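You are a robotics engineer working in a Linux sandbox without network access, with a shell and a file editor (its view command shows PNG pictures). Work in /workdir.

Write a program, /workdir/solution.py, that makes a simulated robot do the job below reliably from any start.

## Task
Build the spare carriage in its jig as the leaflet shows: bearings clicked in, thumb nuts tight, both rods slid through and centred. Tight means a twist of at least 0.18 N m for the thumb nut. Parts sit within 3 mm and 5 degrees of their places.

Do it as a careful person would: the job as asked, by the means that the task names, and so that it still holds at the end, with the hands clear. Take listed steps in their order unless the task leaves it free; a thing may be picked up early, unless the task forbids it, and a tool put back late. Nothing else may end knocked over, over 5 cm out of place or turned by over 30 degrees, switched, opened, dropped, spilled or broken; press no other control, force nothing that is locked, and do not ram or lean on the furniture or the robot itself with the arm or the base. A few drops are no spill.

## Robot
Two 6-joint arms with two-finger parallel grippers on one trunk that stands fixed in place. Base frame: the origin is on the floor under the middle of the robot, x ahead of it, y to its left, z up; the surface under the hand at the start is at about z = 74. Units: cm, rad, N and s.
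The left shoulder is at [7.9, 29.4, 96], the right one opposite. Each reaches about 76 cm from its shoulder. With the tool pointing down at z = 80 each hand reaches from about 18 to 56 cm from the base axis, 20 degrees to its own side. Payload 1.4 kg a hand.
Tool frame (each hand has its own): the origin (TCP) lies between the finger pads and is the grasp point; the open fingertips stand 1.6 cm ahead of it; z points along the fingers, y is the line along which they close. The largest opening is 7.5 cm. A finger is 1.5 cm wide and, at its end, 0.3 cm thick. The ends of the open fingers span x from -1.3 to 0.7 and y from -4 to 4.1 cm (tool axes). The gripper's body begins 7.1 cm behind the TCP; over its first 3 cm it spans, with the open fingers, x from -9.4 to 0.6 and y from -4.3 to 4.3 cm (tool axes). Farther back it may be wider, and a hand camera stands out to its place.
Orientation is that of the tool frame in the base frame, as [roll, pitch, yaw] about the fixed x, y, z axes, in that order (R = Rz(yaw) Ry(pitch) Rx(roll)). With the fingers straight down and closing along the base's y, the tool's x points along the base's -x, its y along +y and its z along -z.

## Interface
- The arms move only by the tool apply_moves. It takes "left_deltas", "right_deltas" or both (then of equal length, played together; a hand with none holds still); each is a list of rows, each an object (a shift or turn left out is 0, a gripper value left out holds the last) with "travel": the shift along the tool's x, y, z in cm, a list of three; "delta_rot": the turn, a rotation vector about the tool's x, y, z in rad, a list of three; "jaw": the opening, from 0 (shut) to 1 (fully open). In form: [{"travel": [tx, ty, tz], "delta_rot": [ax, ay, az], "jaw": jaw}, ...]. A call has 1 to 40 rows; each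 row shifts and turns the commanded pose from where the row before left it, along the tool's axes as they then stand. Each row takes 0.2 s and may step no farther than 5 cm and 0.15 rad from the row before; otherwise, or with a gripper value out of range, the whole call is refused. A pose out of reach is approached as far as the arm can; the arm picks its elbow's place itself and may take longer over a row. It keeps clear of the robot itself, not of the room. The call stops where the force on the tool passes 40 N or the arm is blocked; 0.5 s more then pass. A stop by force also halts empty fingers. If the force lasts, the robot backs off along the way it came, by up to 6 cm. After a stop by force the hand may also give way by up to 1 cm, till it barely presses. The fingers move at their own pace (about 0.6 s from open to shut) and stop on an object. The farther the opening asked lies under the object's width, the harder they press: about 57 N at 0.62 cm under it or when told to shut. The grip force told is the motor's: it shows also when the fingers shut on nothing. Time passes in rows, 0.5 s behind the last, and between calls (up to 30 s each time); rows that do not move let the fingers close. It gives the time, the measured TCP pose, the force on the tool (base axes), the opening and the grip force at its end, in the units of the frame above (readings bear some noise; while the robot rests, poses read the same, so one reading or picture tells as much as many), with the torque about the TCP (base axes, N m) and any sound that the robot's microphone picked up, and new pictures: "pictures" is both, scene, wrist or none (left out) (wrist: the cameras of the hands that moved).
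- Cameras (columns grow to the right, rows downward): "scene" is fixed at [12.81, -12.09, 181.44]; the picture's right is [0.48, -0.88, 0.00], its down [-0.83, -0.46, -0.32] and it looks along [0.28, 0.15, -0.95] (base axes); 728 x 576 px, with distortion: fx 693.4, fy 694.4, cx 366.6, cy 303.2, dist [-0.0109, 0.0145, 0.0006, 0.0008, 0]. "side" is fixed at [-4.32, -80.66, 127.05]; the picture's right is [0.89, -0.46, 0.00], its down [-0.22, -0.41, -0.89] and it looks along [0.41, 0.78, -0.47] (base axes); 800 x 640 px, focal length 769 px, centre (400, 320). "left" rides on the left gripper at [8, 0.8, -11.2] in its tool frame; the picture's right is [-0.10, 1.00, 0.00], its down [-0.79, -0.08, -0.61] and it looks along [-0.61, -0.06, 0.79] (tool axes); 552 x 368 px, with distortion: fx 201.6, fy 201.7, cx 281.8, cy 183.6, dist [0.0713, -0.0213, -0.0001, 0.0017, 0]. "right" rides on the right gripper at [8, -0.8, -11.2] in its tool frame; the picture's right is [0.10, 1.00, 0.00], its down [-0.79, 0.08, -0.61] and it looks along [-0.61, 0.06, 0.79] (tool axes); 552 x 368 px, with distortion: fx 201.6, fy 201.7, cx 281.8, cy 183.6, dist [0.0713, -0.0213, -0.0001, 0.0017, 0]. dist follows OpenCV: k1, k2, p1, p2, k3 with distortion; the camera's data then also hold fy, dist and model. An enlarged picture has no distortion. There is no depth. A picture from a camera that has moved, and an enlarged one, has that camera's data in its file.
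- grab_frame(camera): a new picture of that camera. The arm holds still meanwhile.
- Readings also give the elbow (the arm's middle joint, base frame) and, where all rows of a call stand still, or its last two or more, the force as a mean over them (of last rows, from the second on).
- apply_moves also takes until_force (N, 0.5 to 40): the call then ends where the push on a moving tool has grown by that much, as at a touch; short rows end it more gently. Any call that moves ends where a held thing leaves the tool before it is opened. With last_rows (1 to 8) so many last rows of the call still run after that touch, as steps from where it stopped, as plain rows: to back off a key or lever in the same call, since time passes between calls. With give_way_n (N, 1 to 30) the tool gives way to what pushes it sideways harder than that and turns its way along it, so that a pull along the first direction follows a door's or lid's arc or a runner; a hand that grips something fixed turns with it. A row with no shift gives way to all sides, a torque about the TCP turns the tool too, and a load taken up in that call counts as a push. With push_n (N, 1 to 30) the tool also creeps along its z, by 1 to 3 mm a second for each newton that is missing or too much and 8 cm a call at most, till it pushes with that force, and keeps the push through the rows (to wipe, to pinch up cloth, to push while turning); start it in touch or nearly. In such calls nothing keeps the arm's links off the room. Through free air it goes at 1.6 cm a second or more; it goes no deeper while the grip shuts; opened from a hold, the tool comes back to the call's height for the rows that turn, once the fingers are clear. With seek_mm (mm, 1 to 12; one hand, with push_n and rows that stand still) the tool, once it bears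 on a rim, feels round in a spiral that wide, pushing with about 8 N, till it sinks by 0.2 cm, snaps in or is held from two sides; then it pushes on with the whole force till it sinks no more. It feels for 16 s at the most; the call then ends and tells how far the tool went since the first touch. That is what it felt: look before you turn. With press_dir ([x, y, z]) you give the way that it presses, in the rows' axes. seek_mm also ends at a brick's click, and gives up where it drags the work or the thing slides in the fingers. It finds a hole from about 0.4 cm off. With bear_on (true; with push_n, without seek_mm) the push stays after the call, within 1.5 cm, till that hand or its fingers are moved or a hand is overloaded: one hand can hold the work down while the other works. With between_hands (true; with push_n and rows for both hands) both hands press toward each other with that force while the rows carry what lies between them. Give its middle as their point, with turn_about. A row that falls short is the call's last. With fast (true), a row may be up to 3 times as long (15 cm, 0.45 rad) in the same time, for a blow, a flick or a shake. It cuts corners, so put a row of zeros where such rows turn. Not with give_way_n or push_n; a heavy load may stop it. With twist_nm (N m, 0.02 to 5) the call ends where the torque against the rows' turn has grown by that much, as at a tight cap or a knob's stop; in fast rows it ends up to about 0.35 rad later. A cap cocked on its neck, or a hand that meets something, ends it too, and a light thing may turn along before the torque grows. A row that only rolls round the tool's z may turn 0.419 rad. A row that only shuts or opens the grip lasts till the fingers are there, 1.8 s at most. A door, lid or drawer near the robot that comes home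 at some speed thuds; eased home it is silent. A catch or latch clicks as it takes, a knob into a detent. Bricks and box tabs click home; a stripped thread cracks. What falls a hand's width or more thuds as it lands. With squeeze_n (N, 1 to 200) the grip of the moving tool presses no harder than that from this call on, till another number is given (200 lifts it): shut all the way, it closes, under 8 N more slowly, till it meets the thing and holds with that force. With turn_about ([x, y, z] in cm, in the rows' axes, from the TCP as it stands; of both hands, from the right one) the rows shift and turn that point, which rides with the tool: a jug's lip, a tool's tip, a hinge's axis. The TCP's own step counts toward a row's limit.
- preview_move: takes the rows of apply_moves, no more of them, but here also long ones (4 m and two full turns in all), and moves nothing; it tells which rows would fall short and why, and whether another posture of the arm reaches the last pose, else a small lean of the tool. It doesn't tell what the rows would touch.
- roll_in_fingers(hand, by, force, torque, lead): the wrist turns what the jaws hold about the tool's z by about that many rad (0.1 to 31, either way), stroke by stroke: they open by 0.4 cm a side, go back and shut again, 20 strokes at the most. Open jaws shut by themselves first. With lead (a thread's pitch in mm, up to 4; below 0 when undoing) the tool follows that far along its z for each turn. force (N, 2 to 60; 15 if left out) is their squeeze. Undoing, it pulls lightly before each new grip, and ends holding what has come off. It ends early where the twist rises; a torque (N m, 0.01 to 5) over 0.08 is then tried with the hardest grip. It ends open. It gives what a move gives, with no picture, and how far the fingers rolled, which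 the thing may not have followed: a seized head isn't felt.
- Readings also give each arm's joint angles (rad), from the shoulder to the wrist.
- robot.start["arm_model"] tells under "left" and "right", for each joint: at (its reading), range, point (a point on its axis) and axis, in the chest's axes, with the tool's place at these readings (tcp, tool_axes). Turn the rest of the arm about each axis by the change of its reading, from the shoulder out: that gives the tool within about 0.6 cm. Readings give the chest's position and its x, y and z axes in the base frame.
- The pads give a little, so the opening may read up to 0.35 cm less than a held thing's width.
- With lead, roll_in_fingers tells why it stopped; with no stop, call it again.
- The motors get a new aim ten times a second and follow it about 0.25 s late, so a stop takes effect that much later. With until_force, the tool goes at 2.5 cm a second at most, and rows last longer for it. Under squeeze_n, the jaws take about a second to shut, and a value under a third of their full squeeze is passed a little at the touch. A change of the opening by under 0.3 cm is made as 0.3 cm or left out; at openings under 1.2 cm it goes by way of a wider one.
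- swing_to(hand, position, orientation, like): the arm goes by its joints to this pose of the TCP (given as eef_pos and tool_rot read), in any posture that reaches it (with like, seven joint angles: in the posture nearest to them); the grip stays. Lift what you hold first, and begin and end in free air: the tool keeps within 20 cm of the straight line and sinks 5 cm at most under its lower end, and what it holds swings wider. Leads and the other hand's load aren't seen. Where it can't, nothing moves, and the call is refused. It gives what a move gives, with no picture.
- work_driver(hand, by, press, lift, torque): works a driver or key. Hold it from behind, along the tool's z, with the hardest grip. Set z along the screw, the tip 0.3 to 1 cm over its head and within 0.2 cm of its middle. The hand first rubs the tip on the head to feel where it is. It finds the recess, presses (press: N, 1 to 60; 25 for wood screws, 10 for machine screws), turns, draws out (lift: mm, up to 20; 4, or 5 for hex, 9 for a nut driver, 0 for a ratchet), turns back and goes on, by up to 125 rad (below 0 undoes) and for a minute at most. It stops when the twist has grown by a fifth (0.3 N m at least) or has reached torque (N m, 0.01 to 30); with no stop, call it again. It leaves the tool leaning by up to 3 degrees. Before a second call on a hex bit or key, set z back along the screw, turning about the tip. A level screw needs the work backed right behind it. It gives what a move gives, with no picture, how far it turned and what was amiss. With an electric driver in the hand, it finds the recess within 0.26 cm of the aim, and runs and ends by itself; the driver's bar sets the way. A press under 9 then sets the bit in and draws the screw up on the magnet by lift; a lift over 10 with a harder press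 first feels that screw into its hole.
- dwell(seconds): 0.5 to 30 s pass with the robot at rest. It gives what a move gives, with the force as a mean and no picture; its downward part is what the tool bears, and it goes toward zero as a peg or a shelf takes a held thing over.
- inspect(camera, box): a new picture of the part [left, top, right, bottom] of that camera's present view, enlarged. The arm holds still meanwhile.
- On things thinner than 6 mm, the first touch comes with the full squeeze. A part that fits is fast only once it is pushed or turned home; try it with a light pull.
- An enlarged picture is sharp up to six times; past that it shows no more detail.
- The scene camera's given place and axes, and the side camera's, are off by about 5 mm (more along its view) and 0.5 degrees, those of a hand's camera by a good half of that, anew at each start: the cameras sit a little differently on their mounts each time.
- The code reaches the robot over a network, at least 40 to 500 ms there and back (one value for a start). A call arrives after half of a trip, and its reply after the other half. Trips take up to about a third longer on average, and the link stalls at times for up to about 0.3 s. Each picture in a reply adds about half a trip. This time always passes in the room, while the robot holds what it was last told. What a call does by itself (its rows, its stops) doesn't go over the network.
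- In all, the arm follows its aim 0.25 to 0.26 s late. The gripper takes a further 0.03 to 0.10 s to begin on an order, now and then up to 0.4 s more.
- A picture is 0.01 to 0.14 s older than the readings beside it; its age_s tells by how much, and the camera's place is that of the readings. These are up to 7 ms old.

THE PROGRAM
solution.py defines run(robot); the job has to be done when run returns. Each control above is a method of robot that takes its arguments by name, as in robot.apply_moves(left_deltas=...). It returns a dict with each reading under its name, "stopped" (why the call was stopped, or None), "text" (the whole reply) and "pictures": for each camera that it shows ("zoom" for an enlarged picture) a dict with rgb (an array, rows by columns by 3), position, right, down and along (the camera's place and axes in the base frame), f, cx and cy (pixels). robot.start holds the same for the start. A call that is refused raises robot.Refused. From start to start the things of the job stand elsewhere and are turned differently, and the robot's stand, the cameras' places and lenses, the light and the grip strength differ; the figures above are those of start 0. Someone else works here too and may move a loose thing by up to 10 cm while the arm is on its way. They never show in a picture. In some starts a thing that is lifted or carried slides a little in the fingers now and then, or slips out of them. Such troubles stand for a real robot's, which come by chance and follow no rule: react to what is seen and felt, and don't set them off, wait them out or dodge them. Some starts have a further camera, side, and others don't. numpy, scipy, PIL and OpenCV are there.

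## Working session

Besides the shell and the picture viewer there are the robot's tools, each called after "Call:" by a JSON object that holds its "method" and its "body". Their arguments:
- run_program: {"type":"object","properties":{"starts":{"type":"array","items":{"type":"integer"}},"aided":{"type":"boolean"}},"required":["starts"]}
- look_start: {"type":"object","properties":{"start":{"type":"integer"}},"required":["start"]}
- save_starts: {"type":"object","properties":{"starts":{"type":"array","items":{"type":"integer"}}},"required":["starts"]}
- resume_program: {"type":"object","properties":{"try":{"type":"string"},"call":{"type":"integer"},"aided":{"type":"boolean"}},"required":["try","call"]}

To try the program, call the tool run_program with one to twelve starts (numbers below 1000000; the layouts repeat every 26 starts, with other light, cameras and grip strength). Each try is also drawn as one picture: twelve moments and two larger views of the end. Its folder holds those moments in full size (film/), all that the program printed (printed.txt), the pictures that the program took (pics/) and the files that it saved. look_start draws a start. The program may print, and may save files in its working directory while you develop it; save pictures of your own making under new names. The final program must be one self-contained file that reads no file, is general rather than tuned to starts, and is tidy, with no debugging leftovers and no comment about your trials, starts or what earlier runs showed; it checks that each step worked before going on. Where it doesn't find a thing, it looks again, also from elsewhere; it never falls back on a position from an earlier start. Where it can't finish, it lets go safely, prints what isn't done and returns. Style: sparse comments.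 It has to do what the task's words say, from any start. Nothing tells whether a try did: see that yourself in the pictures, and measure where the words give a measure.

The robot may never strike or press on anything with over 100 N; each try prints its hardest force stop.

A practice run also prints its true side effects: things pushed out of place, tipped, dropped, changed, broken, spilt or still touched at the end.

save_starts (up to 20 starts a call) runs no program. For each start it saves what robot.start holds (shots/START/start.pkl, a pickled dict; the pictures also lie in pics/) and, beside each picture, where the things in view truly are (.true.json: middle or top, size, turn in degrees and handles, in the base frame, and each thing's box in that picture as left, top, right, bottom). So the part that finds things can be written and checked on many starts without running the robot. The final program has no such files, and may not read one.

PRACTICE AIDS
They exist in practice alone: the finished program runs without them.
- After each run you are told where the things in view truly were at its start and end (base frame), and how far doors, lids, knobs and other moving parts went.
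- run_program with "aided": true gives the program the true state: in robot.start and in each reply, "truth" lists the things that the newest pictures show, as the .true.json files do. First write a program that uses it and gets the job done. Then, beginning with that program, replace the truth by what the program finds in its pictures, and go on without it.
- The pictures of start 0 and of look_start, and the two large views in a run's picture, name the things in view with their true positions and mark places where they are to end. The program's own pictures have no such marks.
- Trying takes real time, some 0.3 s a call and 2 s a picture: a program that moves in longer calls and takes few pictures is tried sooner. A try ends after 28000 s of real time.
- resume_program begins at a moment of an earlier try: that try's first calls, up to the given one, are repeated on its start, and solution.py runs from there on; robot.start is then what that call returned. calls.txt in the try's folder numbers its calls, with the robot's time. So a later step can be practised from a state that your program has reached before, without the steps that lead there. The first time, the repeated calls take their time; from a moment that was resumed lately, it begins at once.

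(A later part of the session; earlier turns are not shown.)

```bash
cd /workdir && cat src/g_bench.py src/h_fetch.py
```

```text
# ---------------------------------------------------------------- moving about and looking

TILES = ([20, 0, 296, 184], [256, 0, 532, 184])
# Poses to look from, for the left arm and mirrored for the right: x, y, z, heading, tilt.
VIEWS = [(30, 35, 100, 0, 0), (30, 12, 100, -15, 0), (52, 22, 102, -5, 20)]
MORE_VIEWS = [(40, 42, 100, 15, 10), (42, 4, 98, -30, 15), (24, 24, 97, -10, -5), (55, 36, 102, 8, 25)]
JIG_VIEWS = [(44, 10, 98, 0, 10), (44, -4, 98, -15, 20), (36, 18, 99, 0, 0), (52, 16, 100, 0, 20)]
PARKED = (26, 48, 98, 35, 5)


def footprint(centre, radius, height=1.0):
    return np.vstack([ring(radius, z, 12) for z in (-height, height)]) + centre


class Bench:
    """The two arms, and what is known of the things on the table."""

    def __init__(self, robot):
        self.arms = self.right, self.left = Arm(robot, "right"), Arm(robot, "left")
        self.things = [Thing(PLATFORM, Pose(p=TABLE * UP))]
        self.jig = self.table = self.busy = None
        self.failures = []

    def listen(self):
        for arm in self.arms:
            arm.heard = ""

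    def heard(self, sound):
        return any(sound in arm.heard for arm in self.arms)

    def room(self, *without):
        return Room([t for t in self.things if t not in without])

    def loose(self, *kinds):
        return [t for t in self.things if t.kind in kinds and not t.mounted]

    def lacking(self, kind):
        return COUNTS[kind] - sum(t.kind is kind and t.mounted for t in self.things)

    def failed(self, thing):
        return sum(norm((p - thing.pose.p)[:2]) < 1.5 for p in self.failures)

    def likeliest(self, kind):
        """The loose things of a kind that are most to be believed in."""
        return sorted(self.loose(kind), key=lambda t: 0.25 * self.failed(t) - t.merit)[:self.lacking(kind)]

    def prune(self, keep=None):
        """Forgets doubtful parts beyond the number that there must be."""
        for kind in SMALL:
            sure = self.likeliest(kind) + [keep]
            self.things = [t for t in self.things if t not in self.loose(kind) or t in sure or t.merit > 1.45]

    def raised(self, arm, q, height):
        J = arm.kin.jacobian(q)
        out = unit((arm.pose(q).p - arm.kin.base) * (1, 1, 0))
        step = np.linalg.solve(np.array([out @ J[:3, 1:3], J[2, 1:3]]) + [[0, -6], [0, 0]], [-0.3 * height, height])
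        return np.clip(q + np.r_[0, step, 0, 0, 0], LIMITS[:, 0] + 0.04, LIMITS[:, 1] - 0.04)

    def travel(self, arm, pose, jaw=None):
        """Goes to a pose in free air, rising on the way as far as is needed to clear things."""
        if self.busy is not arm:
            if self.busy:
                self.park(self.busy)
            arm.resume()
        self.busy = arm
        if norm(pose.p - arm.pose().p) > 12:
            arm.trim = Pose()
        room, start, goal = self.room(arm.held), arm.links(), arm.solve(arm.reachable(pose, 0.7))[0]
        width = max(arm.width, jaw or 0)

        def clearance(q):
            tool = arm.pose(q)
            load = room.distance((tool @ arm.hold)(arm.held.kind.points)) if arm.held else 9
            return min(room.clearance(arm, tool, width), load)

        enough, routes = min(2.0, 0.8 * clearance(start), 0.8 * clearance(goal)), []
        for height in (0, 3, 6, 10, 15):
            stops = [start, self.raised(arm, start, height), self.raised(arm, goal, height), goal] if height else [start, goal]
            least = min(clearance(q) for a, b in zip(stops, stops[1:]) for q in arm.sweep(a, b, 1.5))
            routes.append((least, [q for a, b in zip(stops, stops[1:]) for q in arm.sweep(a, b)]))
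            if least >= enough:
                break
        if jaw is not None:
            arm.jaw = min(jaw, OPENING)
        note('travel', arm.side, pose.p, 'rise', height, 'least', float(best(routes)[0]))  #DBG
        arm.glide(best(routes)[1], rest=2)

    def visit(self, arm, view, jaw=None):
        x, y, z, heading, tilt = view
        pose = Pose(tool_axes(arm.sign * heading * RAD, tilt * RAD), [x, arm.sign * y, z])
        while arm.solve(pose)[1] < 0.2 and pose.p[2] > 92:
            pose = pose.moved(-UP)
        self.travel(arm, pose, jaw)

    def park(self, arm):
        self.visit(arm, PARKED)
        self.busy = None

    def rise(self, arm, height, step=1.5):
        above = lambda: arm.reachable(arm.pose().moved(height * UP))
        while height > 1 and arm.solve(above())[1] < 0.03:
            height -= 0.5
        arm.move(above(), step, free=False)

    def assembly(self):
        """The carriage as far as it is built."""
        return PLATE + [s.placed(self.jig.inv() @ t.pose) for t in self.things if t.mounted for s in t.kind.solids]

    def occluders(self, arm, pic):
        return [pic.hand] + ([(arm.held.kind.solids, arm.eye.inv() @ arm.hold)] if arm.held else [])

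    def sight(self, arm, pics=None):
        """Fits the jig in a picture, and corrects the arm's model by it."""
        pics = pics or [arm.look_at(self.jig(footprint(-UP, 11)))]
        pose, _, spread = arm.expect(self.jig)
        doubt, solids, others = math.sqrt(max(np.linalg.eigvalsh(spread[:2, :2]))), STAND + self.assembly(), self.occluders(arm, pics[0])
        span = int(np.clip(pics[0].f / max(pose.p[2], 5) * (2.5 * doubt + 0.6), 12, 120))
        start = slide(pics[0], solids, pose, others, span, turns=np.arange(-2, 3) * 0.035 if doubt > 1 else (0.0,))
        firm = np.linalg.inv(4 * spread + np.linalg.inv(stiffness(0.5, 0.015)))
        fit = Fit(pics, solids, start, firm, others, prior=pose, reaches=(10, 7, 4, 2.5))
        note('sight', arm.side, 'doubt', doubt, 'sup', fit.support, fit.count, twist(pose, fit.pose) * [1, 1, 1, 57, 57, 57]); snap('sight', fit, pics)  #DBG
        if fit.support < 0.6 or fit.count < 100:
            return False
        arm.learn(self.jig, fit)
        arm.anchor(self.jig, fit.pose)
        return True

    def glimpse(self, arm, pic):
        """Corrects the hand's place by a part of the jig that a picture happens to show."""
        pose, scale = pic.pose.inv() @ self.jig, pic.f / norm(self.jig.p - pic.pose.p)
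        fit = Fit([pic], STAND + self.assembly(), pose, stiffness(vec(0.4, 0.4, 0.15), 0.002, pic.pose.R.T), [pic.hand],
                  reaches=(0.6 * scale, 0.25 * scale, 5, 2.5))
        note('glimpse', fit.support, fit.count, twist(self.jig, pic.pose @ fit.pose)[:3]); snap('glimpse', fit, [pic])  #DBG
        if fit.support > 0.6 and fit.count > 80:
            arm.anchor(self.jig, fit.pose)
            pic.pose = arm.camera()

    def locate_jig(self):
        arm = self.right
        for view in JIG_VIEWS:
            self.visit(arm, view, 0.0)
            pic = arm.look([115, 0, 437, 215])
            fit = find_jig(pic)
            note('jig', fit.support, fit.count); snap('jig', fit, [pic])  #DBG
            if fit.support > 0.62 and fit.count > 150:
                seen = pic.pose @ fit.pose
                self.jig = Pose(rot(wrap(math.atan2(seen.R[1, 0], seen.R[0, 0]), math.pi) * UP), vec(*seen.p[:2], DECK))
                if seen.R[:, 0] @ self.jig.R[:, 0] < 0:
                    fit.pose = fit.pose @ Pose(rot(math.pi * UP))
                arm.learn(self.jig, fit)
                self.things += [Thing(HOLDER, self.jig), Thing(CARRIAGE, self.jig)]
                return
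        raise Stuck("the jig was not found")

    def calibrate(self, arm):
        """Looks at the jig from several sides, to learn how the arm's readings err."""
        out = unit((self.jig.p - arm.kin.base) * (1, 1, 0))
        seen = 0
        for turn, tilt, height, aside in ((0, 15, 18, 0), (35, 20, 13, 0), (-35, 30, 9, 0), (0, 45, 8, 0),
                                          (-20, 10, 12, 14), (20, 25, 16, 6), (0, 30, 14, -4), (-15, 20, 18, 4)):
            pose = Pose(tool_axes(math.atan2(out[1], out[0]) + arm.sign * turn * RAD, tilt * RAD),
                        self.jig.p + height * UP - 0.6 * height * math.tan(tilt * RAD) * out + vec(-1, arm.sign * aside, 0))
            for _ in range(10):
                if arm.solve(pose)[1] > 0.5:
                    self.travel(arm, pose)
                    seen += self.sight(arm)
                    break
                pose = pose.moved(-2 * out)
            if seen == 5:
                return
        if seen < 3:
            raise Stuck("the " + arm.side + " hand's camera did not find the jig")

    def scan(self, arm, views):
        pics = []
        for view in views:
            self.visit(arm, view, 0.0)
            pics += [arm.look(tile) for tile in TILES]
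        return pics

    def survey(self):
        for arm in self.arms:
            if not arm.find_fingers():
                self.visit(arm, VIEWS[0])
                arm.find_fingers()
        self.park(self.left)
        self.locate_jig()
        pics = []
        for arm in self.arms:
            self.calibrate(arm)
            pics += self.scan(arm, VIEWS[::-1])
        if not self.find_fixtures(pics):
            pics += self.scan(self.left, MORE_VIEWS) + self.scan(self.right, MORE_VIEWS)
            if not self.find_fixtures(pics):
                raise Stuck("the cover or the rods were not found")
        self.list_parts(pics)

    def find_fixtures(self, pics):
        self.table = find_table(pics)
        found = [Thing(HOLDER, self.jig)]
        for kind, z, hx, hy in ((BOARD, 0.8, 7, 10), (COVER_REST, 1.9, 2.5, 6.2), (ROD_REST, 0.8, 4, 6)):
            merit, pose = find_slab(pics, TABLE + z, hx, hy, found)
            found.append(Thing(kind, pose.moved(-z * UP), merit))
        merit, pose = find_leaflet(pics)
        found.append(Thing(LEAFLET, pose, merit))
        _, board, cover_rest, rod_rest, leaflet = found
        note('fixtures', [(t.kind.name, round(float(t.merit), 2), t.pose.p[:2]) for t in found])  #DBG
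        if min(cover_rest.merit, rod_rest.merit) < 0.65:
            return False
        self.things += [t for t in found[1:] if t.merit > 0.5] + [Thing(COVER, cover_rest.pose.moved(RESTS[COVER] * UP), 2)]
        self.things += [Thing(ROD, rod_rest.pose @ Pose(ALONG, [x, 0, RESTS[ROD]]), 2) for x in (2.2, -2.2)]
        return True

    def list_parts(self, pics):
        sightings = [(t, pic, norm(t.pose.p - pic.pose.p)) for pic in pics for t in PartFinder(pic, self.things, self.table, 0.8).parts()]
        kept = []
        for thing, pic, distance in sorted(sightings, key=lambda s: 0.012 * s[2] - s[0].merit):
            if all(other is pic or norm(thing.pose.p - t.pose.p) > 0.5 + 0.06 * distance for t, other in kept):
                kept.append((thing, pic))
        found = [self.at_rest(t) for t, _ in kept]
        self.things = [t for t in self.things if t not in self.loose(*SMALL)] + found
        self.prune()
        for t in found: note('part', t.kind.name, t.pose.p, t.pose.R[:, 2], float(t.merit))  #DBG

    def list_large(self, pics, kind):
        """Puts down where the cover or the rods may be now: on their rest or on the table."""
        self.things = [t for t in self.things if t not in self.loose(kind)]
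        rest = self.loose(COVER_REST if kind is COVER else ROD_REST)[0]
        taken = [t for t in self.things if t.kind not in SMALL and t.kind is not PLATFORM]
        if kind is ROD:
            merit, pose = find_slab(pics, TABLE + 0.8, 4, 6, [t for t in taken if t is not rest])
            rest.pose = pose.moved(-0.8 * UP) if merit > 0.65 else rest.pose
            self.things += [Thing(ROD, rest.pose @ Pose(ALONG, [x, 0, RESTS[ROD]]), 0.5) for x in (2.2, -2.2)]
            merit, pose = find_rod(pics, self.table, taken)
            self.things += [Thing(ROD, pose, 1 + merit)] * bool(merit > 0.35)
        else:
            merit, pose = find_slab(pics, TABLE + 0.5, 2.5, 6.2, taken)
            self.things.append(Thing(COVER, pose.moved(-0.25 * UP) if merit > 0.65 else rest.pose.moved(RESTS[COVER] * UP), 2))
        note('large', kind.name, float(merit), pose.p, pose.R[:, 1])  #DBG

    def at_rest(self, part):
        """Sets a fitted part upright or level, and on what is under it, where it is nearly so."""
        axis = part.pose.R[:, 2]
        if abs(axis[2]) > 0.997 or abs(axis[2]) < 0.07:
            resting = unit(axis * ((0, 0, 1) if abs(axis[2]) > 0.5 else (1, 1, 0)))
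            part.pose, axis = part.pose.turned(swing(axis, resting)), resting
        lift = floor_at(self.things, part.pose.p) + part.kind.extent(axis) - part.pose.p[2]
        part.pose = part.pose.moved(lift * (lift > -0.55) * UP)
        return part

    def group(self, thing):
        """The thing, with the rest that it lies on and whatever else lies there."""
        for rest in self.loose(COVER_REST, ROD_REST):
            load = [t for t in self.loose(COVER, ROD) if t.pose.p[2] > TABLE + 1.5 and covered(t.pose.p, [rest], 0)]
            if thing in load:
                return [rest] + load
        return [thing]

    def refit(self, pic, thing, reach):
        """Corrects the place of a flat or long thing; gives by how much it is seen too high, or None."""
        group, centre = self.group(thing), thing.pose.p
        placed = lambda things: [s.placed(thing.pose.inv() @ t.pose) for t in things for s in t.kind.solids]
        solids, rest = placed(group), placed(t for t in group if t is not thing)
        firm = stiffness(vec(reach, reach, 0.25), vec(0.008, 0.008, 0.08), pic.pose.R.T)
        pose, scale, fits = pic.pose.inv() @ thing.pose, pic.f / norm(centre - pic.pose.p), []
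        for yaw in (None, 0, 0.035, -0.035, 0.07, -0.07):
            start = pose if yaw is None else slide(pic, solids, pic.pose.inv() @ thing.pose.turned(yaw * UP), [pic.hand], int(reach * scale))
            fits.append(Fit([pic], solids, start, firm, [pic.hand], (max(0.3 * scale, 6), max(0.12 * scale, 4), 3, 2.5), pose))
            if fits[-1].support > 0.8:
                break
        fit = max(fits, key=lambda f: f.support)
        own = Fit([pic], thing.kind.solids, fit.pose, stiffness(0.05, 0.005), [pic.hand, (rest, fit.pose)], (4, 2.5))
        seen = pic.pose @ fit.pose
        note('refit', thing.kind.name, np.array([f.support for f in fits]), fit.count, 'own', own.support, own.count, twist(thing.pose, seen) * [1, 1, 1, 57, 57, 57]); snap('refit', fit, [pic])  #DBG
        if fit.support < 0.4 or own.support < 0.5 or own.count < 30:
            return None
        yaw = twist(thing.pose, seen)[5]
        for t in group:
            t.pose = t.pose.turned(yaw * UP, centre).moved((seen.p - centre) * (1, 1, 0))
        return seen.p[2] - centre[2]

    def look_around(self, arm, centre, radius):
        """Brings the parts near a place up to date; gives those that were seen."""
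        pic = arm.look_at(footprint(centre, radius))
        if norm(centre - self.jig.p) < 14:
            self.glimpse(arm, pic)
        for thing in self.loose(BOARD, COVER):
            if np.linalg.norm(thing.pose(thing.kind.points) - centre, axis=1).min() < 5:
                self.refit(pic, thing, 1.2)
        finder = PartFinder(pic, self.things, self.table)
< truncated lines 293-425 >
...1])
        spots = []
        for i in np.argsort(-merit):
            if free[i] > 2.6 and len(spots) < 12 and all(norm(points[i] - p) > 5 for _, p in spots):
                spots.append((merit[i], points[i]))
        return spots

    def staging(self, arm, room, kind, hold, width, spots, lenience=1.0):
        """The best way to set a thing down so that it comes to rest as it is needed."""
        attitudes = []
        for yaw, tilt in itertools.product(np.arange(24) * 15 * RAD, TILTS):
            R = tool_axes(yaw, tilt)
            lean, amiss = leaning(kind, R @ hold.R[:, 2], self.jig.R[:, 1])
            depth = -np.min(hold(kind.points) @ R[2] - R[2] @ hold.p)
            fingers = min(R[2] @ (vec(x, 0, 1.49) - hold.p) for x in (FRONT, -0.65))
            drop = max(0.03, 0.15 - fingers - depth)
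            if lean < lenience * RAD and drop < 0.6 * lenience:
                attitudes.append((1.7 * lean / RAD + amiss + 2 * drop, R, depth + drop))
        found = None
        for cost, R, height in sorted(attitudes, key=lambda a: a[0]):
            for merit, spot in spots:
                if found and 1.6 + merit - cost < found[0]:
                    break
                tool = Pose(R, vec(*spot[:2], TABLE + height) - R @ hold.p)
                ease = room.ease(arm, tool, (width + 1.0,))
                if ease is not None and (not found or ease + merit - cost > found[0]):
                    points = (tool @ hold)(kind.points)
                    if room.tree.query(points)[0].min() > 0.8 and inset(self.table, points).min() > 1:
                        found = ease + merit - cost, tool
        return found

    def choose(self, thing, place, arms, near=None):
        """The best grip: one that serves for the place as well, else one to set the thing down with."""
        room, options = self.room(thing), {}
        for grip in grips(thing):
            for arm in arms:
                ease = room.ease(arm, grip.tool, (grip.span + 0.7, grip.width), lift=3)
                if ease is not None:
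                    merit = ease - grip.cost - (0.8 * near.gap(grip.tool)[1] if near else 0)
                    options[arm, grip.key] = best([(merit, arm, grip), options.get((arm, grip.key), (None,))])
        options = sorted(options.values(), key=lambda o: -o[0])
        spots = self.free_spots(room, thing.kind, place)
        for margin in (1.0, 0.6, None, 0.3) if thing.kind in SMALL else (1.0, 0.6, 0.3, None):
            found = None
            for merit, arm, grip in options:
                if found and merit + (1.3 if margin else 2.8) < found[0]:
                    break
                then = (self.placing(arm, room, thing.kind, grip.hold, grip.width, place, margin) if margin else
                        self.staging(arm, room, thing.kind, grip.hold, grip.width, spots))
                if then and (not found or merit + then[0] > found[0]):
                    found = merit + then[0], arm, grip
            if found:
                note('plan', thing.kind.name, thing.pose.p, thing.pose.R[:, 2], found[1].side, 'margin', margin, 'merit', float(found[0]), 'z', found[2].tool.R[:, 2], 'y', found[2].tool.R[:, 1])  #DBG
                return found
        return None

    def opening(self, arm, thing, grip):
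        room = self.room(thing)
        return next((grip.span + more for more in (1.8, 1.4, 1.0) if room.clearance(arm, grip.tool, grip.span + more) > 0.25),
                    grip.span + 0.7)

    def pick(self, thing, place):
        """Takes the thing up; gives the arm that holds it, or None."""
        plan = self.choose(thing, place, self.arms)
        if not plan:
            if thing.kind in SMALL:
                self.rake(thing)
            return None
        _, arm, grip = plan
        for _ in range(3):
            self.travel(arm, grip.tool.moved(5.5 * UP), grip.span + 1.8)
            thing = self.find_again(arm, thing)
            plan = thing and not self.fast(thing, place) and self.choose(thing, place, [arm], grip.tool)
            if not plan:
                return None
            before, (_, arm, grip) = grip, plan
            shift, turn = before.tool.gap(grip.tool)
            if shift < 2.5 and turn < 0.4:
                break
        else:
            self.travel(arm, grip.tool.moved(4 * UP))
        return arm if self.take(arm, thing, grip) else None

    def take(self, arm, thing, grip):
        arm.jaw = self.opening(arm, thing, grip)
        arm.move(grip.tool.moved(3.0 * UP), 1.5)
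        arm.move(grip.tool.moved(2.2 * UP))
        before = thing.pose
        if not self.measure(arm, thing):
            self.rise(arm, 4)
            return False
        tool = grip.tool.moved(thing.pose.p - before.p)
        long = 1 if thing.kind is COVER else 2
        if abs(before.R[2, long]) < 0.9:
            tool = tool.turned(swing(before.R[:, long], thing.pose.R[:, long])[2] * UP, thing.pose.p)
        arm.move(tool.moved(1.6 * UP))
        arm.settle(tool.moved(1.5 * UP), TIP, 0.12, 3)
        arm.move(tool, 0.5, free=False)
        arm.settle(tool, TIP, 0.15, 2)
        note('at grip', arm.miss(tool, grip.hold.p))  #DBG
        if arm.miss(tool, TIP)[2] < -0.15:
            arm.press(0 * UP, 2)
        arm.shut(SQUEEZE[thing.kind])
        note('shut', float(arm.width), 'of', float(grip.width))  #DBG
        if not -min(0.6, grip.width / 2) < arm.width - grip.width < 0.15 or thing.kind is BEARING and self.heard("snap"):
            arm.open(grip.span + 1.0)
            self.rise(arm, 5)
            return False
        pitch = rotvec(arm.pose().R.T @ tool.R) * (0, 1, 0)
        arm.held, arm.gripped = thing, arm.width
        arm.hold = Pose(rot(pitch) @ grip.hold.R, arm.pose().inv()(thing.pose.p) * (1, 0, 1))
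        self.rise(arm, 4.5, 1.0)
        self.measure_held(arm)
        return True

    def find_again(self, arm, thing):
        """Looks for the thing at its place and then around it; it may have been moved."""
        kind, centre = thing.kind, thing.pose.p
        if kind not in SMALL:
            self.look_around(arm, centre, 7)
            found = thing if self.measure(arm, thing) else None
        else:
            nearest = lambda radius: min((t for t in self.look_around(arm, centre, radius) if t.kind is kind),
                                         key=lambda t: norm(t.pose.p - centre), default=None)
            found = nearest(5)
            if not found or norm(found.pose.p - centre) > 2.5:
                found = thing if self.measure(arm, thing, 0.45 if covered(centre, self.loose(CARRIAGE), 0) else 0.62) else nearest(13)
        self.things = [t for t in self.things if t not in (thing, found)] + [found] * bool(found)
        self.prune(found)
        return found

    def raking(self, thing):
        """The best stroke that draws a part to a handier place with the side of the shut fingers."""
        room, choices, centre = self.room(thing), [], thing.pose.p
        points = thing.pose(thing.kind.points)
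        top = points[:, 2].max()
        for arm, skew in itertools.product(self.arms, (0, 8, -8, 18, -18, 30, -30, 45, -45)):
            out = rot(skew * RAD * UP) @ unit((centre - arm.kin.base) * (1, 1, 0))
            heading, edge = math.atan2(out[1], out[0]), np.max((points - centre) @ out)
            for length in (3, 4.5, 6):
                track = centre - np.linspace(1, length, 8)[:, None] * out
                free = min(room.tree.query(track)[0].min(), room.slabs.distance(track * (1, 1, 0) + (TABLE + 0.4) * UP).min())
                if free < edge + 0.7:
                    break
                handy = min(free - edge, 2.5) / 2.5 - 0.25 * max(0, norm((track[-1] - arm.kin.base)[:2]) - 67.5)
                for roll, tilt, beyond in itertools.product((90, -90), range(45, 70, 4), (1.0, 0.6, 0.2, -0.3, -0.8, -1.2)):
                    R = tool_axes(heading, tilt * RAD, roll * RAD)
                    sunk = max(0, beyond) * math.tan((80 - tilt) * RAD)
                    tool = Pose(R, vec(*(centre + (edge + beyond) * out)[:2], top + 0.22 - sunk) - 1.49 * R[:, 2])
                    eases = [room.ease(arm, tool.moved(-back * out), (0.0,), 0.05, 2.5) for back in (0, length)]
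                    if None not in eases:
                        choices.append((min(eases) + handy + 1.5 * min(beyond, 0.7) + sunk, arm, tool, -length * out))
        return best(choices)

    def rake(self, thing):
        for _ in range(2):
            plan = self.raking(thing)
            if not plan:
                return
            _, arm, tool, stroke = plan
            self.travel(arm, tool.moved(5 * UP + 0.3 * stroke), 0.0)
            before, thing = thing.pose.p, self.find_again(arm, thing)
            if not thing or norm(thing.pose.p - before) > 3:
                return
        arm.move(arm.reachable(tool.moved(2 * UP)))
        plan = self.measure(arm, thing) and self.raking(thing)
        if plan and plan[1] is arm:
            _, arm, tool, stroke = plan
            note('rake', thing.kind.name, thing.pose.p, arm.side, tool.R[:, 2], tool.R[:, 0], tool.p + 1.49 * tool.R[:, 2] - thing.pose.p, stroke, 'spare', arm.solve(tool)[1])  #DBG
            if arm.pose().gap(tool)[1] > 0.3:
                self.rise(arm, 4)
                self.travel(arm, tool.moved(4 * UP))
            arm.move(tool.moved(1.5 * UP))
            arm.settle(tool.moved(1.2 * UP), TIP, 0.12, 3)
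            arm.move(tool, 0.4, free=False)
            note('  at', arm.miss(tool, TIP)); arm.look_at(footprint(thing.pose.p, 3))  #DBG
            arm.glide(arm.line(tool, tool.moved(stroke), 0.3), -2.0 * UP, push=True)
            note('  end', arm.miss(tool.moved(stroke), TIP)); arm.look_at(footprint(thing.pose.p + stroke, 5))  #DBG
            arm.press(0 * UP, 2)
            thing.pose = thing.pose.moved(stroke)
        self.rise(arm, 5)

    def let_go(self, arm, more=0.7):
        thing = arm.held
        thing.pose = arm.pose() @ arm.hold
        arm.open(arm.width + more + 0.2)
        return thing

    def lay_down(self, thing):
        """Takes it that a thing has come to rest below where it was."""
        axis, centre = thing.pose.R[:, 2], thing.pose.p
        if thing.kind is COVER:
            R, height = rot(swing(axis, UP)) @ thing.pose.R, 0.25
        else:
            axis = UP if abs(axis[2]) > 0.7 and thing.kind is not ROD else unit(axis * (1, 1, 0))
            R, height = about(axis), thing.kind.extent(axis)
        if any(covered(centre, [rest], 0) for rest in self.loose({ROD: ROD_REST, COVER: COVER_REST}.get(thing.kind))):
            thing.pose = Pose(R, vec(*centre[:2], TABLE + RESTS[thing.kind]))
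        else:
            thing.pose = Pose(R, vec(*centre[:2], floor_at([t for t in self.things if t is not thing], centre) + height))

    def set_down(self, arm, place):
        kind, room = arm.held.kind, self.room(arm.held)
        spots = self.free_spots(room, kind, place)
        found = self.staging(arm, room, kind, arm.hold, arm.width, spots) or self.staging(arm, room, kind, arm.hold, arm.width, spots, 6)
        if not found:
            raise Stuck("there is no place to set the " + kind.name + " down")
        tool = found[1]
        note('stage', tool.p, (tool @ arm.hold).R[:, 2])  #DBG
        self.travel(arm, tool.moved(4 * UP))
        arm.move(tool.moved(0.8 * UP))
        for depth in (0, 0.25, 0.5):
            arm.move(tool.moved(-depth * UP), 0.4, free=False)
            if arm.miss(tool.moved(-depth * UP), arm.hold.p)[2] < -0.15:
                break
        self.lay_down(self.let_go(arm, 1.0))
        self.rise(arm, 5)

    def search(self, kind):
        for views in (VIEWS, MORE_VIEWS):
            pics = self.scan(self.left, views) + self.scan(self.right, views)
            if views is VIEWS:
                first = pics
            if kind not in SMALL:
                self.failures = []
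                self.list_large(first + pics * (views is not VIEWS), kind)
            self.list_parts(first + pics * (views is not VIEWS))
            if any(self.failed(t) < 3 for t in self.likeliest(kind)):
                return
        self.failures = []

    def lodged(self, kind, place):
        """A thing that sits on this place's guide already, or None."""
        return next((t for t in self.loose(kind) if all(arm.held is not t for arm in self.arms)
                     and norm((t.pose.p - place.p)[:2]) < 0.7 and abs(t.pose.R[:, 2] @ place.R[:, 2]) > 0.95), None)

    def fast(self, thing, place):
        """Whether a thing must not be lifted, since the plate would come up with it."""
        return thing is self.lodged(thing.kind, place) and (thing.kind is NUT or thing.kind is BEARING and self.heard("snap"))

    def fetch(self, kind, place):
        """Ends with a part of this kind in a hand that can bring it to the place, or with one lodged there."""
        searches = 0
        for _ in range(16):
            arm, lodged = next((a for a in self.arms if a.held), None), self.lodged(kind, place)
            things = [lodged] if lodged else [t for t in self.likeliest(kind) if self.failed(t) < 3]
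            if arm:
                found = not lodged and self.placing(arm, self.room(arm.held), kind, arm.hold, arm.width + 0.1, place,
                                                    0.25, 0.2 * (kind is BEARING))
                if found:
                    return arm, found[1]
                self.set_down(arm, place)
            elif lodged and (self.failed(lodged) or self.fast(lodged, place)):
                self.failures = []
                return None, None
            elif things:
                thing = min(things, key=lambda t: norm(t.pose.p - place.p) + 20 * self.failed(t))
                self.failures.append(thing.pose.p)
                if self.pick(thing, place):
                    self.failures.pop()
            elif searches < 3:
                searches += 1
                self.search(kind)
        raise Stuck("no " + kind.name + " could be " + ("fetched" if things else "found"))

    def recover(self):
        """After a move was stopped: sees what the hand still holds, and gets clear."""
        arm = self.busy
        arm.read(arm.robot.dwell(seconds=1.0))
        arm.resume()
        thing, arm.held = arm.held, arm.held if arm.holds() else None
        if thing and not arm.held and arm.width > 0.4:
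            arm.held, arm.gripped = thing, arm.width
            self.rise(arm, 3, 1.0)
            self.set_down(arm, self.jig)
        elif thing and not arm.held:
            thing.pose = arm.pose() @ arm.hold
            self.lay_down(thing)
        elif not thing and arm.jaw == 0 and arm.width > 0.4:
            arm.open(arm.width + 1.2)
        elif thing and thing.kind is ROD:
            arm.move(arm.reachable(arm.pose().moved(-2.5 * (arm.pose() @ arm.hold).R[:, 2])), 0.5, free=False)
        self.rise(arm, 4, 1.0)
        if arm.held:
            self.measure_held(arm)
```

```bash
cd /workdir && sed -n 284,380p src/g_bench.py; sed -n 1,50p src/h_fetch.py
```

```text
    def look_around(self, arm, centre, radius):
        """Brings the parts near a place up to date; gives those that were seen."""
        pic = arm.look_at(footprint(centre, radius))
        if norm(centre - self.jig.p) < 14:
            self.glimpse(arm, pic)
        for thing in self.loose(BOARD, COVER):
            if np.linalg.norm(thing.pose(thing.kind.points) - centre, axis=1).min() < 5:
                self.refit(pic, thing, 1.2)
        finder = PartFinder(pic, self.things, self.table)
        found = [self.at_rest(t) for t in finder.parts() if norm(t.pose.p - centre) < 2 * radius]
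        for thing in self.loose(*SMALL):
            if finder.shows(thing.pose.p) and norm(thing.pose.p - centre) < radius or any(
                    norm(thing.pose.p - t.pose.p) < 1.6 for t in found):
                self.things.remove(thing)
        self.things += found
        for t in found: note('  seen', t.kind.name, t.pose.p, t.pose.R[:, 2], np.round(t.info, 2)); snap('seen', t.fit, [pic])  #DBG
        return found

    def measure(self, arm, thing, enough=0.5):
        """Fits a loose thing in a close picture; its size tells how high the hand is."""
        kind = thing.kind
        if kind not in SMALL:
            high = self.refit(arm.look_at(thing.pose(1.2 * kind.points)), thing, 1.5)
            arm.trim = arm.trim.moved(-(high or 0) * UP)
            return high is not None
        pic = arm.look_at(footprint(thing.pose.p, 2.0), kind.zoom)
        pose, others = pic.pose.inv() @ thing.pose, [pic.hand]
        if covered(thing.pose.p, self.loose(CARRIAGE), 0.5):
            others.append((self.assembly(), pic.pose.inv() @ self.jig))
        scale = pic.f / norm(pose.p)
        reaches = (max(0.2 * scale, 6), max(0.08 * scale, 4), 3, 2.5)
        starts = pose, slide(pic, kind.solids, pose, others, int(0.8 * scale))
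        fit = max((Fit([pic], kind.solids, start, stiffness(0.4, 0.12), others, reaches) for start in starts), key=lambda f: f.support)
        seen = pic.pose @ fit.pose
        note('measure', kind.name, fit.support, fit.count, seen.p - thing.pose.p, seen.R[:, 2]); snap('measure', fit, [pic])  #DBG
        if fit.support < enough or fit.count < 30:
            return False
        thing.pose = seen
        arm.trim = arm.trim.moved(self.at_rest(thing).pose.p - seen.p)
        return True

    def measure_held(self, arm, close=None):
        """Fits the held thing between the fingers."""
        kind, tool = arm.held.kind, arm.eye.inv()
        if kind is ROD:
            return self.measure_rod(arm, close)
        pic = close or arm.look_at((arm.pose() @ arm.hold)(kind.points * 1.15), kind.zoom)
        pitch = 0.15 if kind in SMALL else 0.04
        firm, scale = stiffness(vec(0.2, 0.05, 0.2), vec(0.03, pitch, 0.03), tool.R), pic.f / 14
        reaches, fits = (max(0.15 * scale, 6), max(0.06 * scale, 4), 3, 2.5), []
        turns = (0,) if kind is BEARING and abs(arm.hold.R[1, 2]) > 0.9 else (0, 2 * pitch, -2 * pitch)
        for turn, x, z in itertools.product(turns, (0, -0.35, 0.35), (0, 0.35, -0.3)):
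            start = tool @ arm.hold.moved([x, 0, z]).turned([0, turn, 0])
            fits.append(Fit([pic], kind.solids, start, firm, [pic.hand], reaches))
            if fits[0].support > 0.6 or fits[-1].support > 0.8:
                break
        fit = max(fits, key=lambda f: f.support * min(f.count, 60) + 5 * (f is fits[0]))
        note('held', kind.name, fit.support, fit.count, len(fits), twist(arm.hold, arm.eye @ fit.pose) * [1, 1, 1, 57, 57, 57], 'w', float(arm.width)); snap('held', fit, [pic])  #DBG
        if fit.support > 0.45 and fit.count > 25:
            arm.hold = arm.eye @ fit.pose

    def measure_rod(self, arm, close):
        """A held rod's sides tell how it lies across the fingers, its ends how far it has slid and dipped."""
        whole, pose = arm.look_at((arm.pose() @ arm.hold)(ROD.points * 1.15)), arm.eye.inv() @ arm.hold
        pics = [whole] + [close] * bool(close)
        firm = stiffness(vec(0.01, 0.05, 0.01), vec(0.03, 0.001, 0.03), arm.eye.R.T)
        fit = Fit(pics, ROD.solids, pose, firm, [whole.hand], (8, 5, 3, 2.5))
        if fit.support > 0.45 and fit.count > 25:
            pose = fit.pose
        shift, clearness = rod_end([whole], pose, [whole.hand], -1, 1.6)
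        if clearness > 10:
            pose = pose @ Pose(p=shift * UP)
        dip = close and rod_tip(close, pose)
        if dip is not None:
            pose = pose.turned(cross(pose.R[:, 2], dip) / 19, pose(-10 * UP))
        note('held rod', fit.support, fit.count, 'rear', float(shift), float(clearness), 'tip moved', (arm.eye @ pose)(10 * UP) - arm.hold(10 * UP), 'w', float(arm.width)); snap('held', fit, pics)  #DBG
        arm.hold = arm.eye @ pose

    def seen_at(self, arm, kind, seat, heights, enough=0.6):
        """The pose in which a thing that was let go is seen at or over its seat, or None."""
        pic = arm.look_at(seat(kind.points * 1.3) + np.mean(heights) * UP, kind.zoom)
        others, scale = [pic.hand, (self.assembly(), pic.pose.inv() @ self.jig)], pic.f / norm(seat.p - pic.pose.p)
        firm = stiffness(vec(0.1, 0.1, 0.3), 0.05, pic.pose.R.T)
        fits = [Fit([pic], kind.solids, pic.pose.inv() @ seat.moved(h * UP), firm, others, (0.2 * scale, 0.1 * scale, 3, 2.5))
                for h in heights]
        fit = max(fits, key=lambda f: f.support * min(f.count, 60) + 4 * (f is fits[0]))
        note('seen at', kind.name, np.array([f.support for f in fits]), fit.count, twist(seat, pic.pose @ fit.pose) * [1, 1, 1, 57, 57, 57]); snap('seated', fit, [pic])  #DBG
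        return pic.pose @ fit.pose if fit.support > enough and fit.count > 30 else None


# ---------------------------------------------------------------- fetching things

# How far from its seat a part first meets its guide, and how hard it is held (N).
ENTRY = {BEARING: 0.6, IDLER: 1.6, SPACER: 3.6, COVER: 1.6, NUT: 1.1, ROD: 14.8}
SQUEEZE = {BEARING: 200, IDLER: 25, SPACER: 25, COVER: 40, NUT: 40, ROD: 200}
ROD_SHORT = 6.2      # a rod is let go so far before its seat, and taken anew by its end


def stations(kind, seat):
    """The poses through which the hand has to take a part at its seat, each with the lift needed there."""
    if kind is ROD:
        return [(seat @ Pose(p=-back * UP), 2) for back in (ROD_SHORT, 11, ENTRY[ROD] + 1.5)]
    if kind is NUT:
        return [(seat.moved(0.6 * UP).turned(turn * UP), 2) for turn in (0, -0.9)]
    return [(seat.moved((0 if kind is BEARING else 0.3) * UP), ENTRY[kind] + 1.2)]


def leaning(kind, axis, rods):
    """For a thing set down with this axis: how far from rest it is, and how far from how it is needed."""
    upright, flat = math.acos(min(1, abs(axis[2]))), math.asin(min(1, abs(axis[2])))
    if kind is BEARING:
        skew = math.acos(min(1, abs(unit(axis * (1, 1, 0)) @ rods)))
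        return flat / 32, skew + 2 * (skew > 40 * RAD)
    if kind is NUT and (axis[2] < 0 or upright > 45 * RAD):
        return flat / 15, 4.0
    return {ROD: flat / 4, COVER: upright / 10, SPACER: upright / 22}.get(kind, upright / 32), 0.0


class Fetcher(Bench):
    def placing(self, arm, room, kind, hold, width, place, margin, short=0.0):
        """The best of the poses in which a thing held so can be brought to its place, or so far short of it."""
        choices, back, clear = [], hold.inv(), 0.04 if kind is BEARING else CLEAR
        for seat in seatings(kind, place):
            if (seat.R @ back.R)[2, 2] < -0.5:
                eases = []
                for station, lift in stations(kind, seat):
                    eases.append(room.ease(arm, (station @ back).moved(short * UP), (width + 0.65, width), clear, lift, margin))
                    if eases[-1] is None:
                        break
                else:
                    choices.append((min(eases), seat))
        return best(choices)

    def free_spots(self, room, kind, place):
        """Bare places on the table, handy for the arm that is nearest to the place."""
        base = min((arm.kin.base for arm in self.arms), key=lambda b: norm(b - place.p))
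        points = grid(TABLE + 0.8, 1.5, (24, -46, 62, 46)).reshape(-1, 3)
        flat = spatial.cKDTree(room.points[room.points[:, 2] < TABLE + 8, :2])
```

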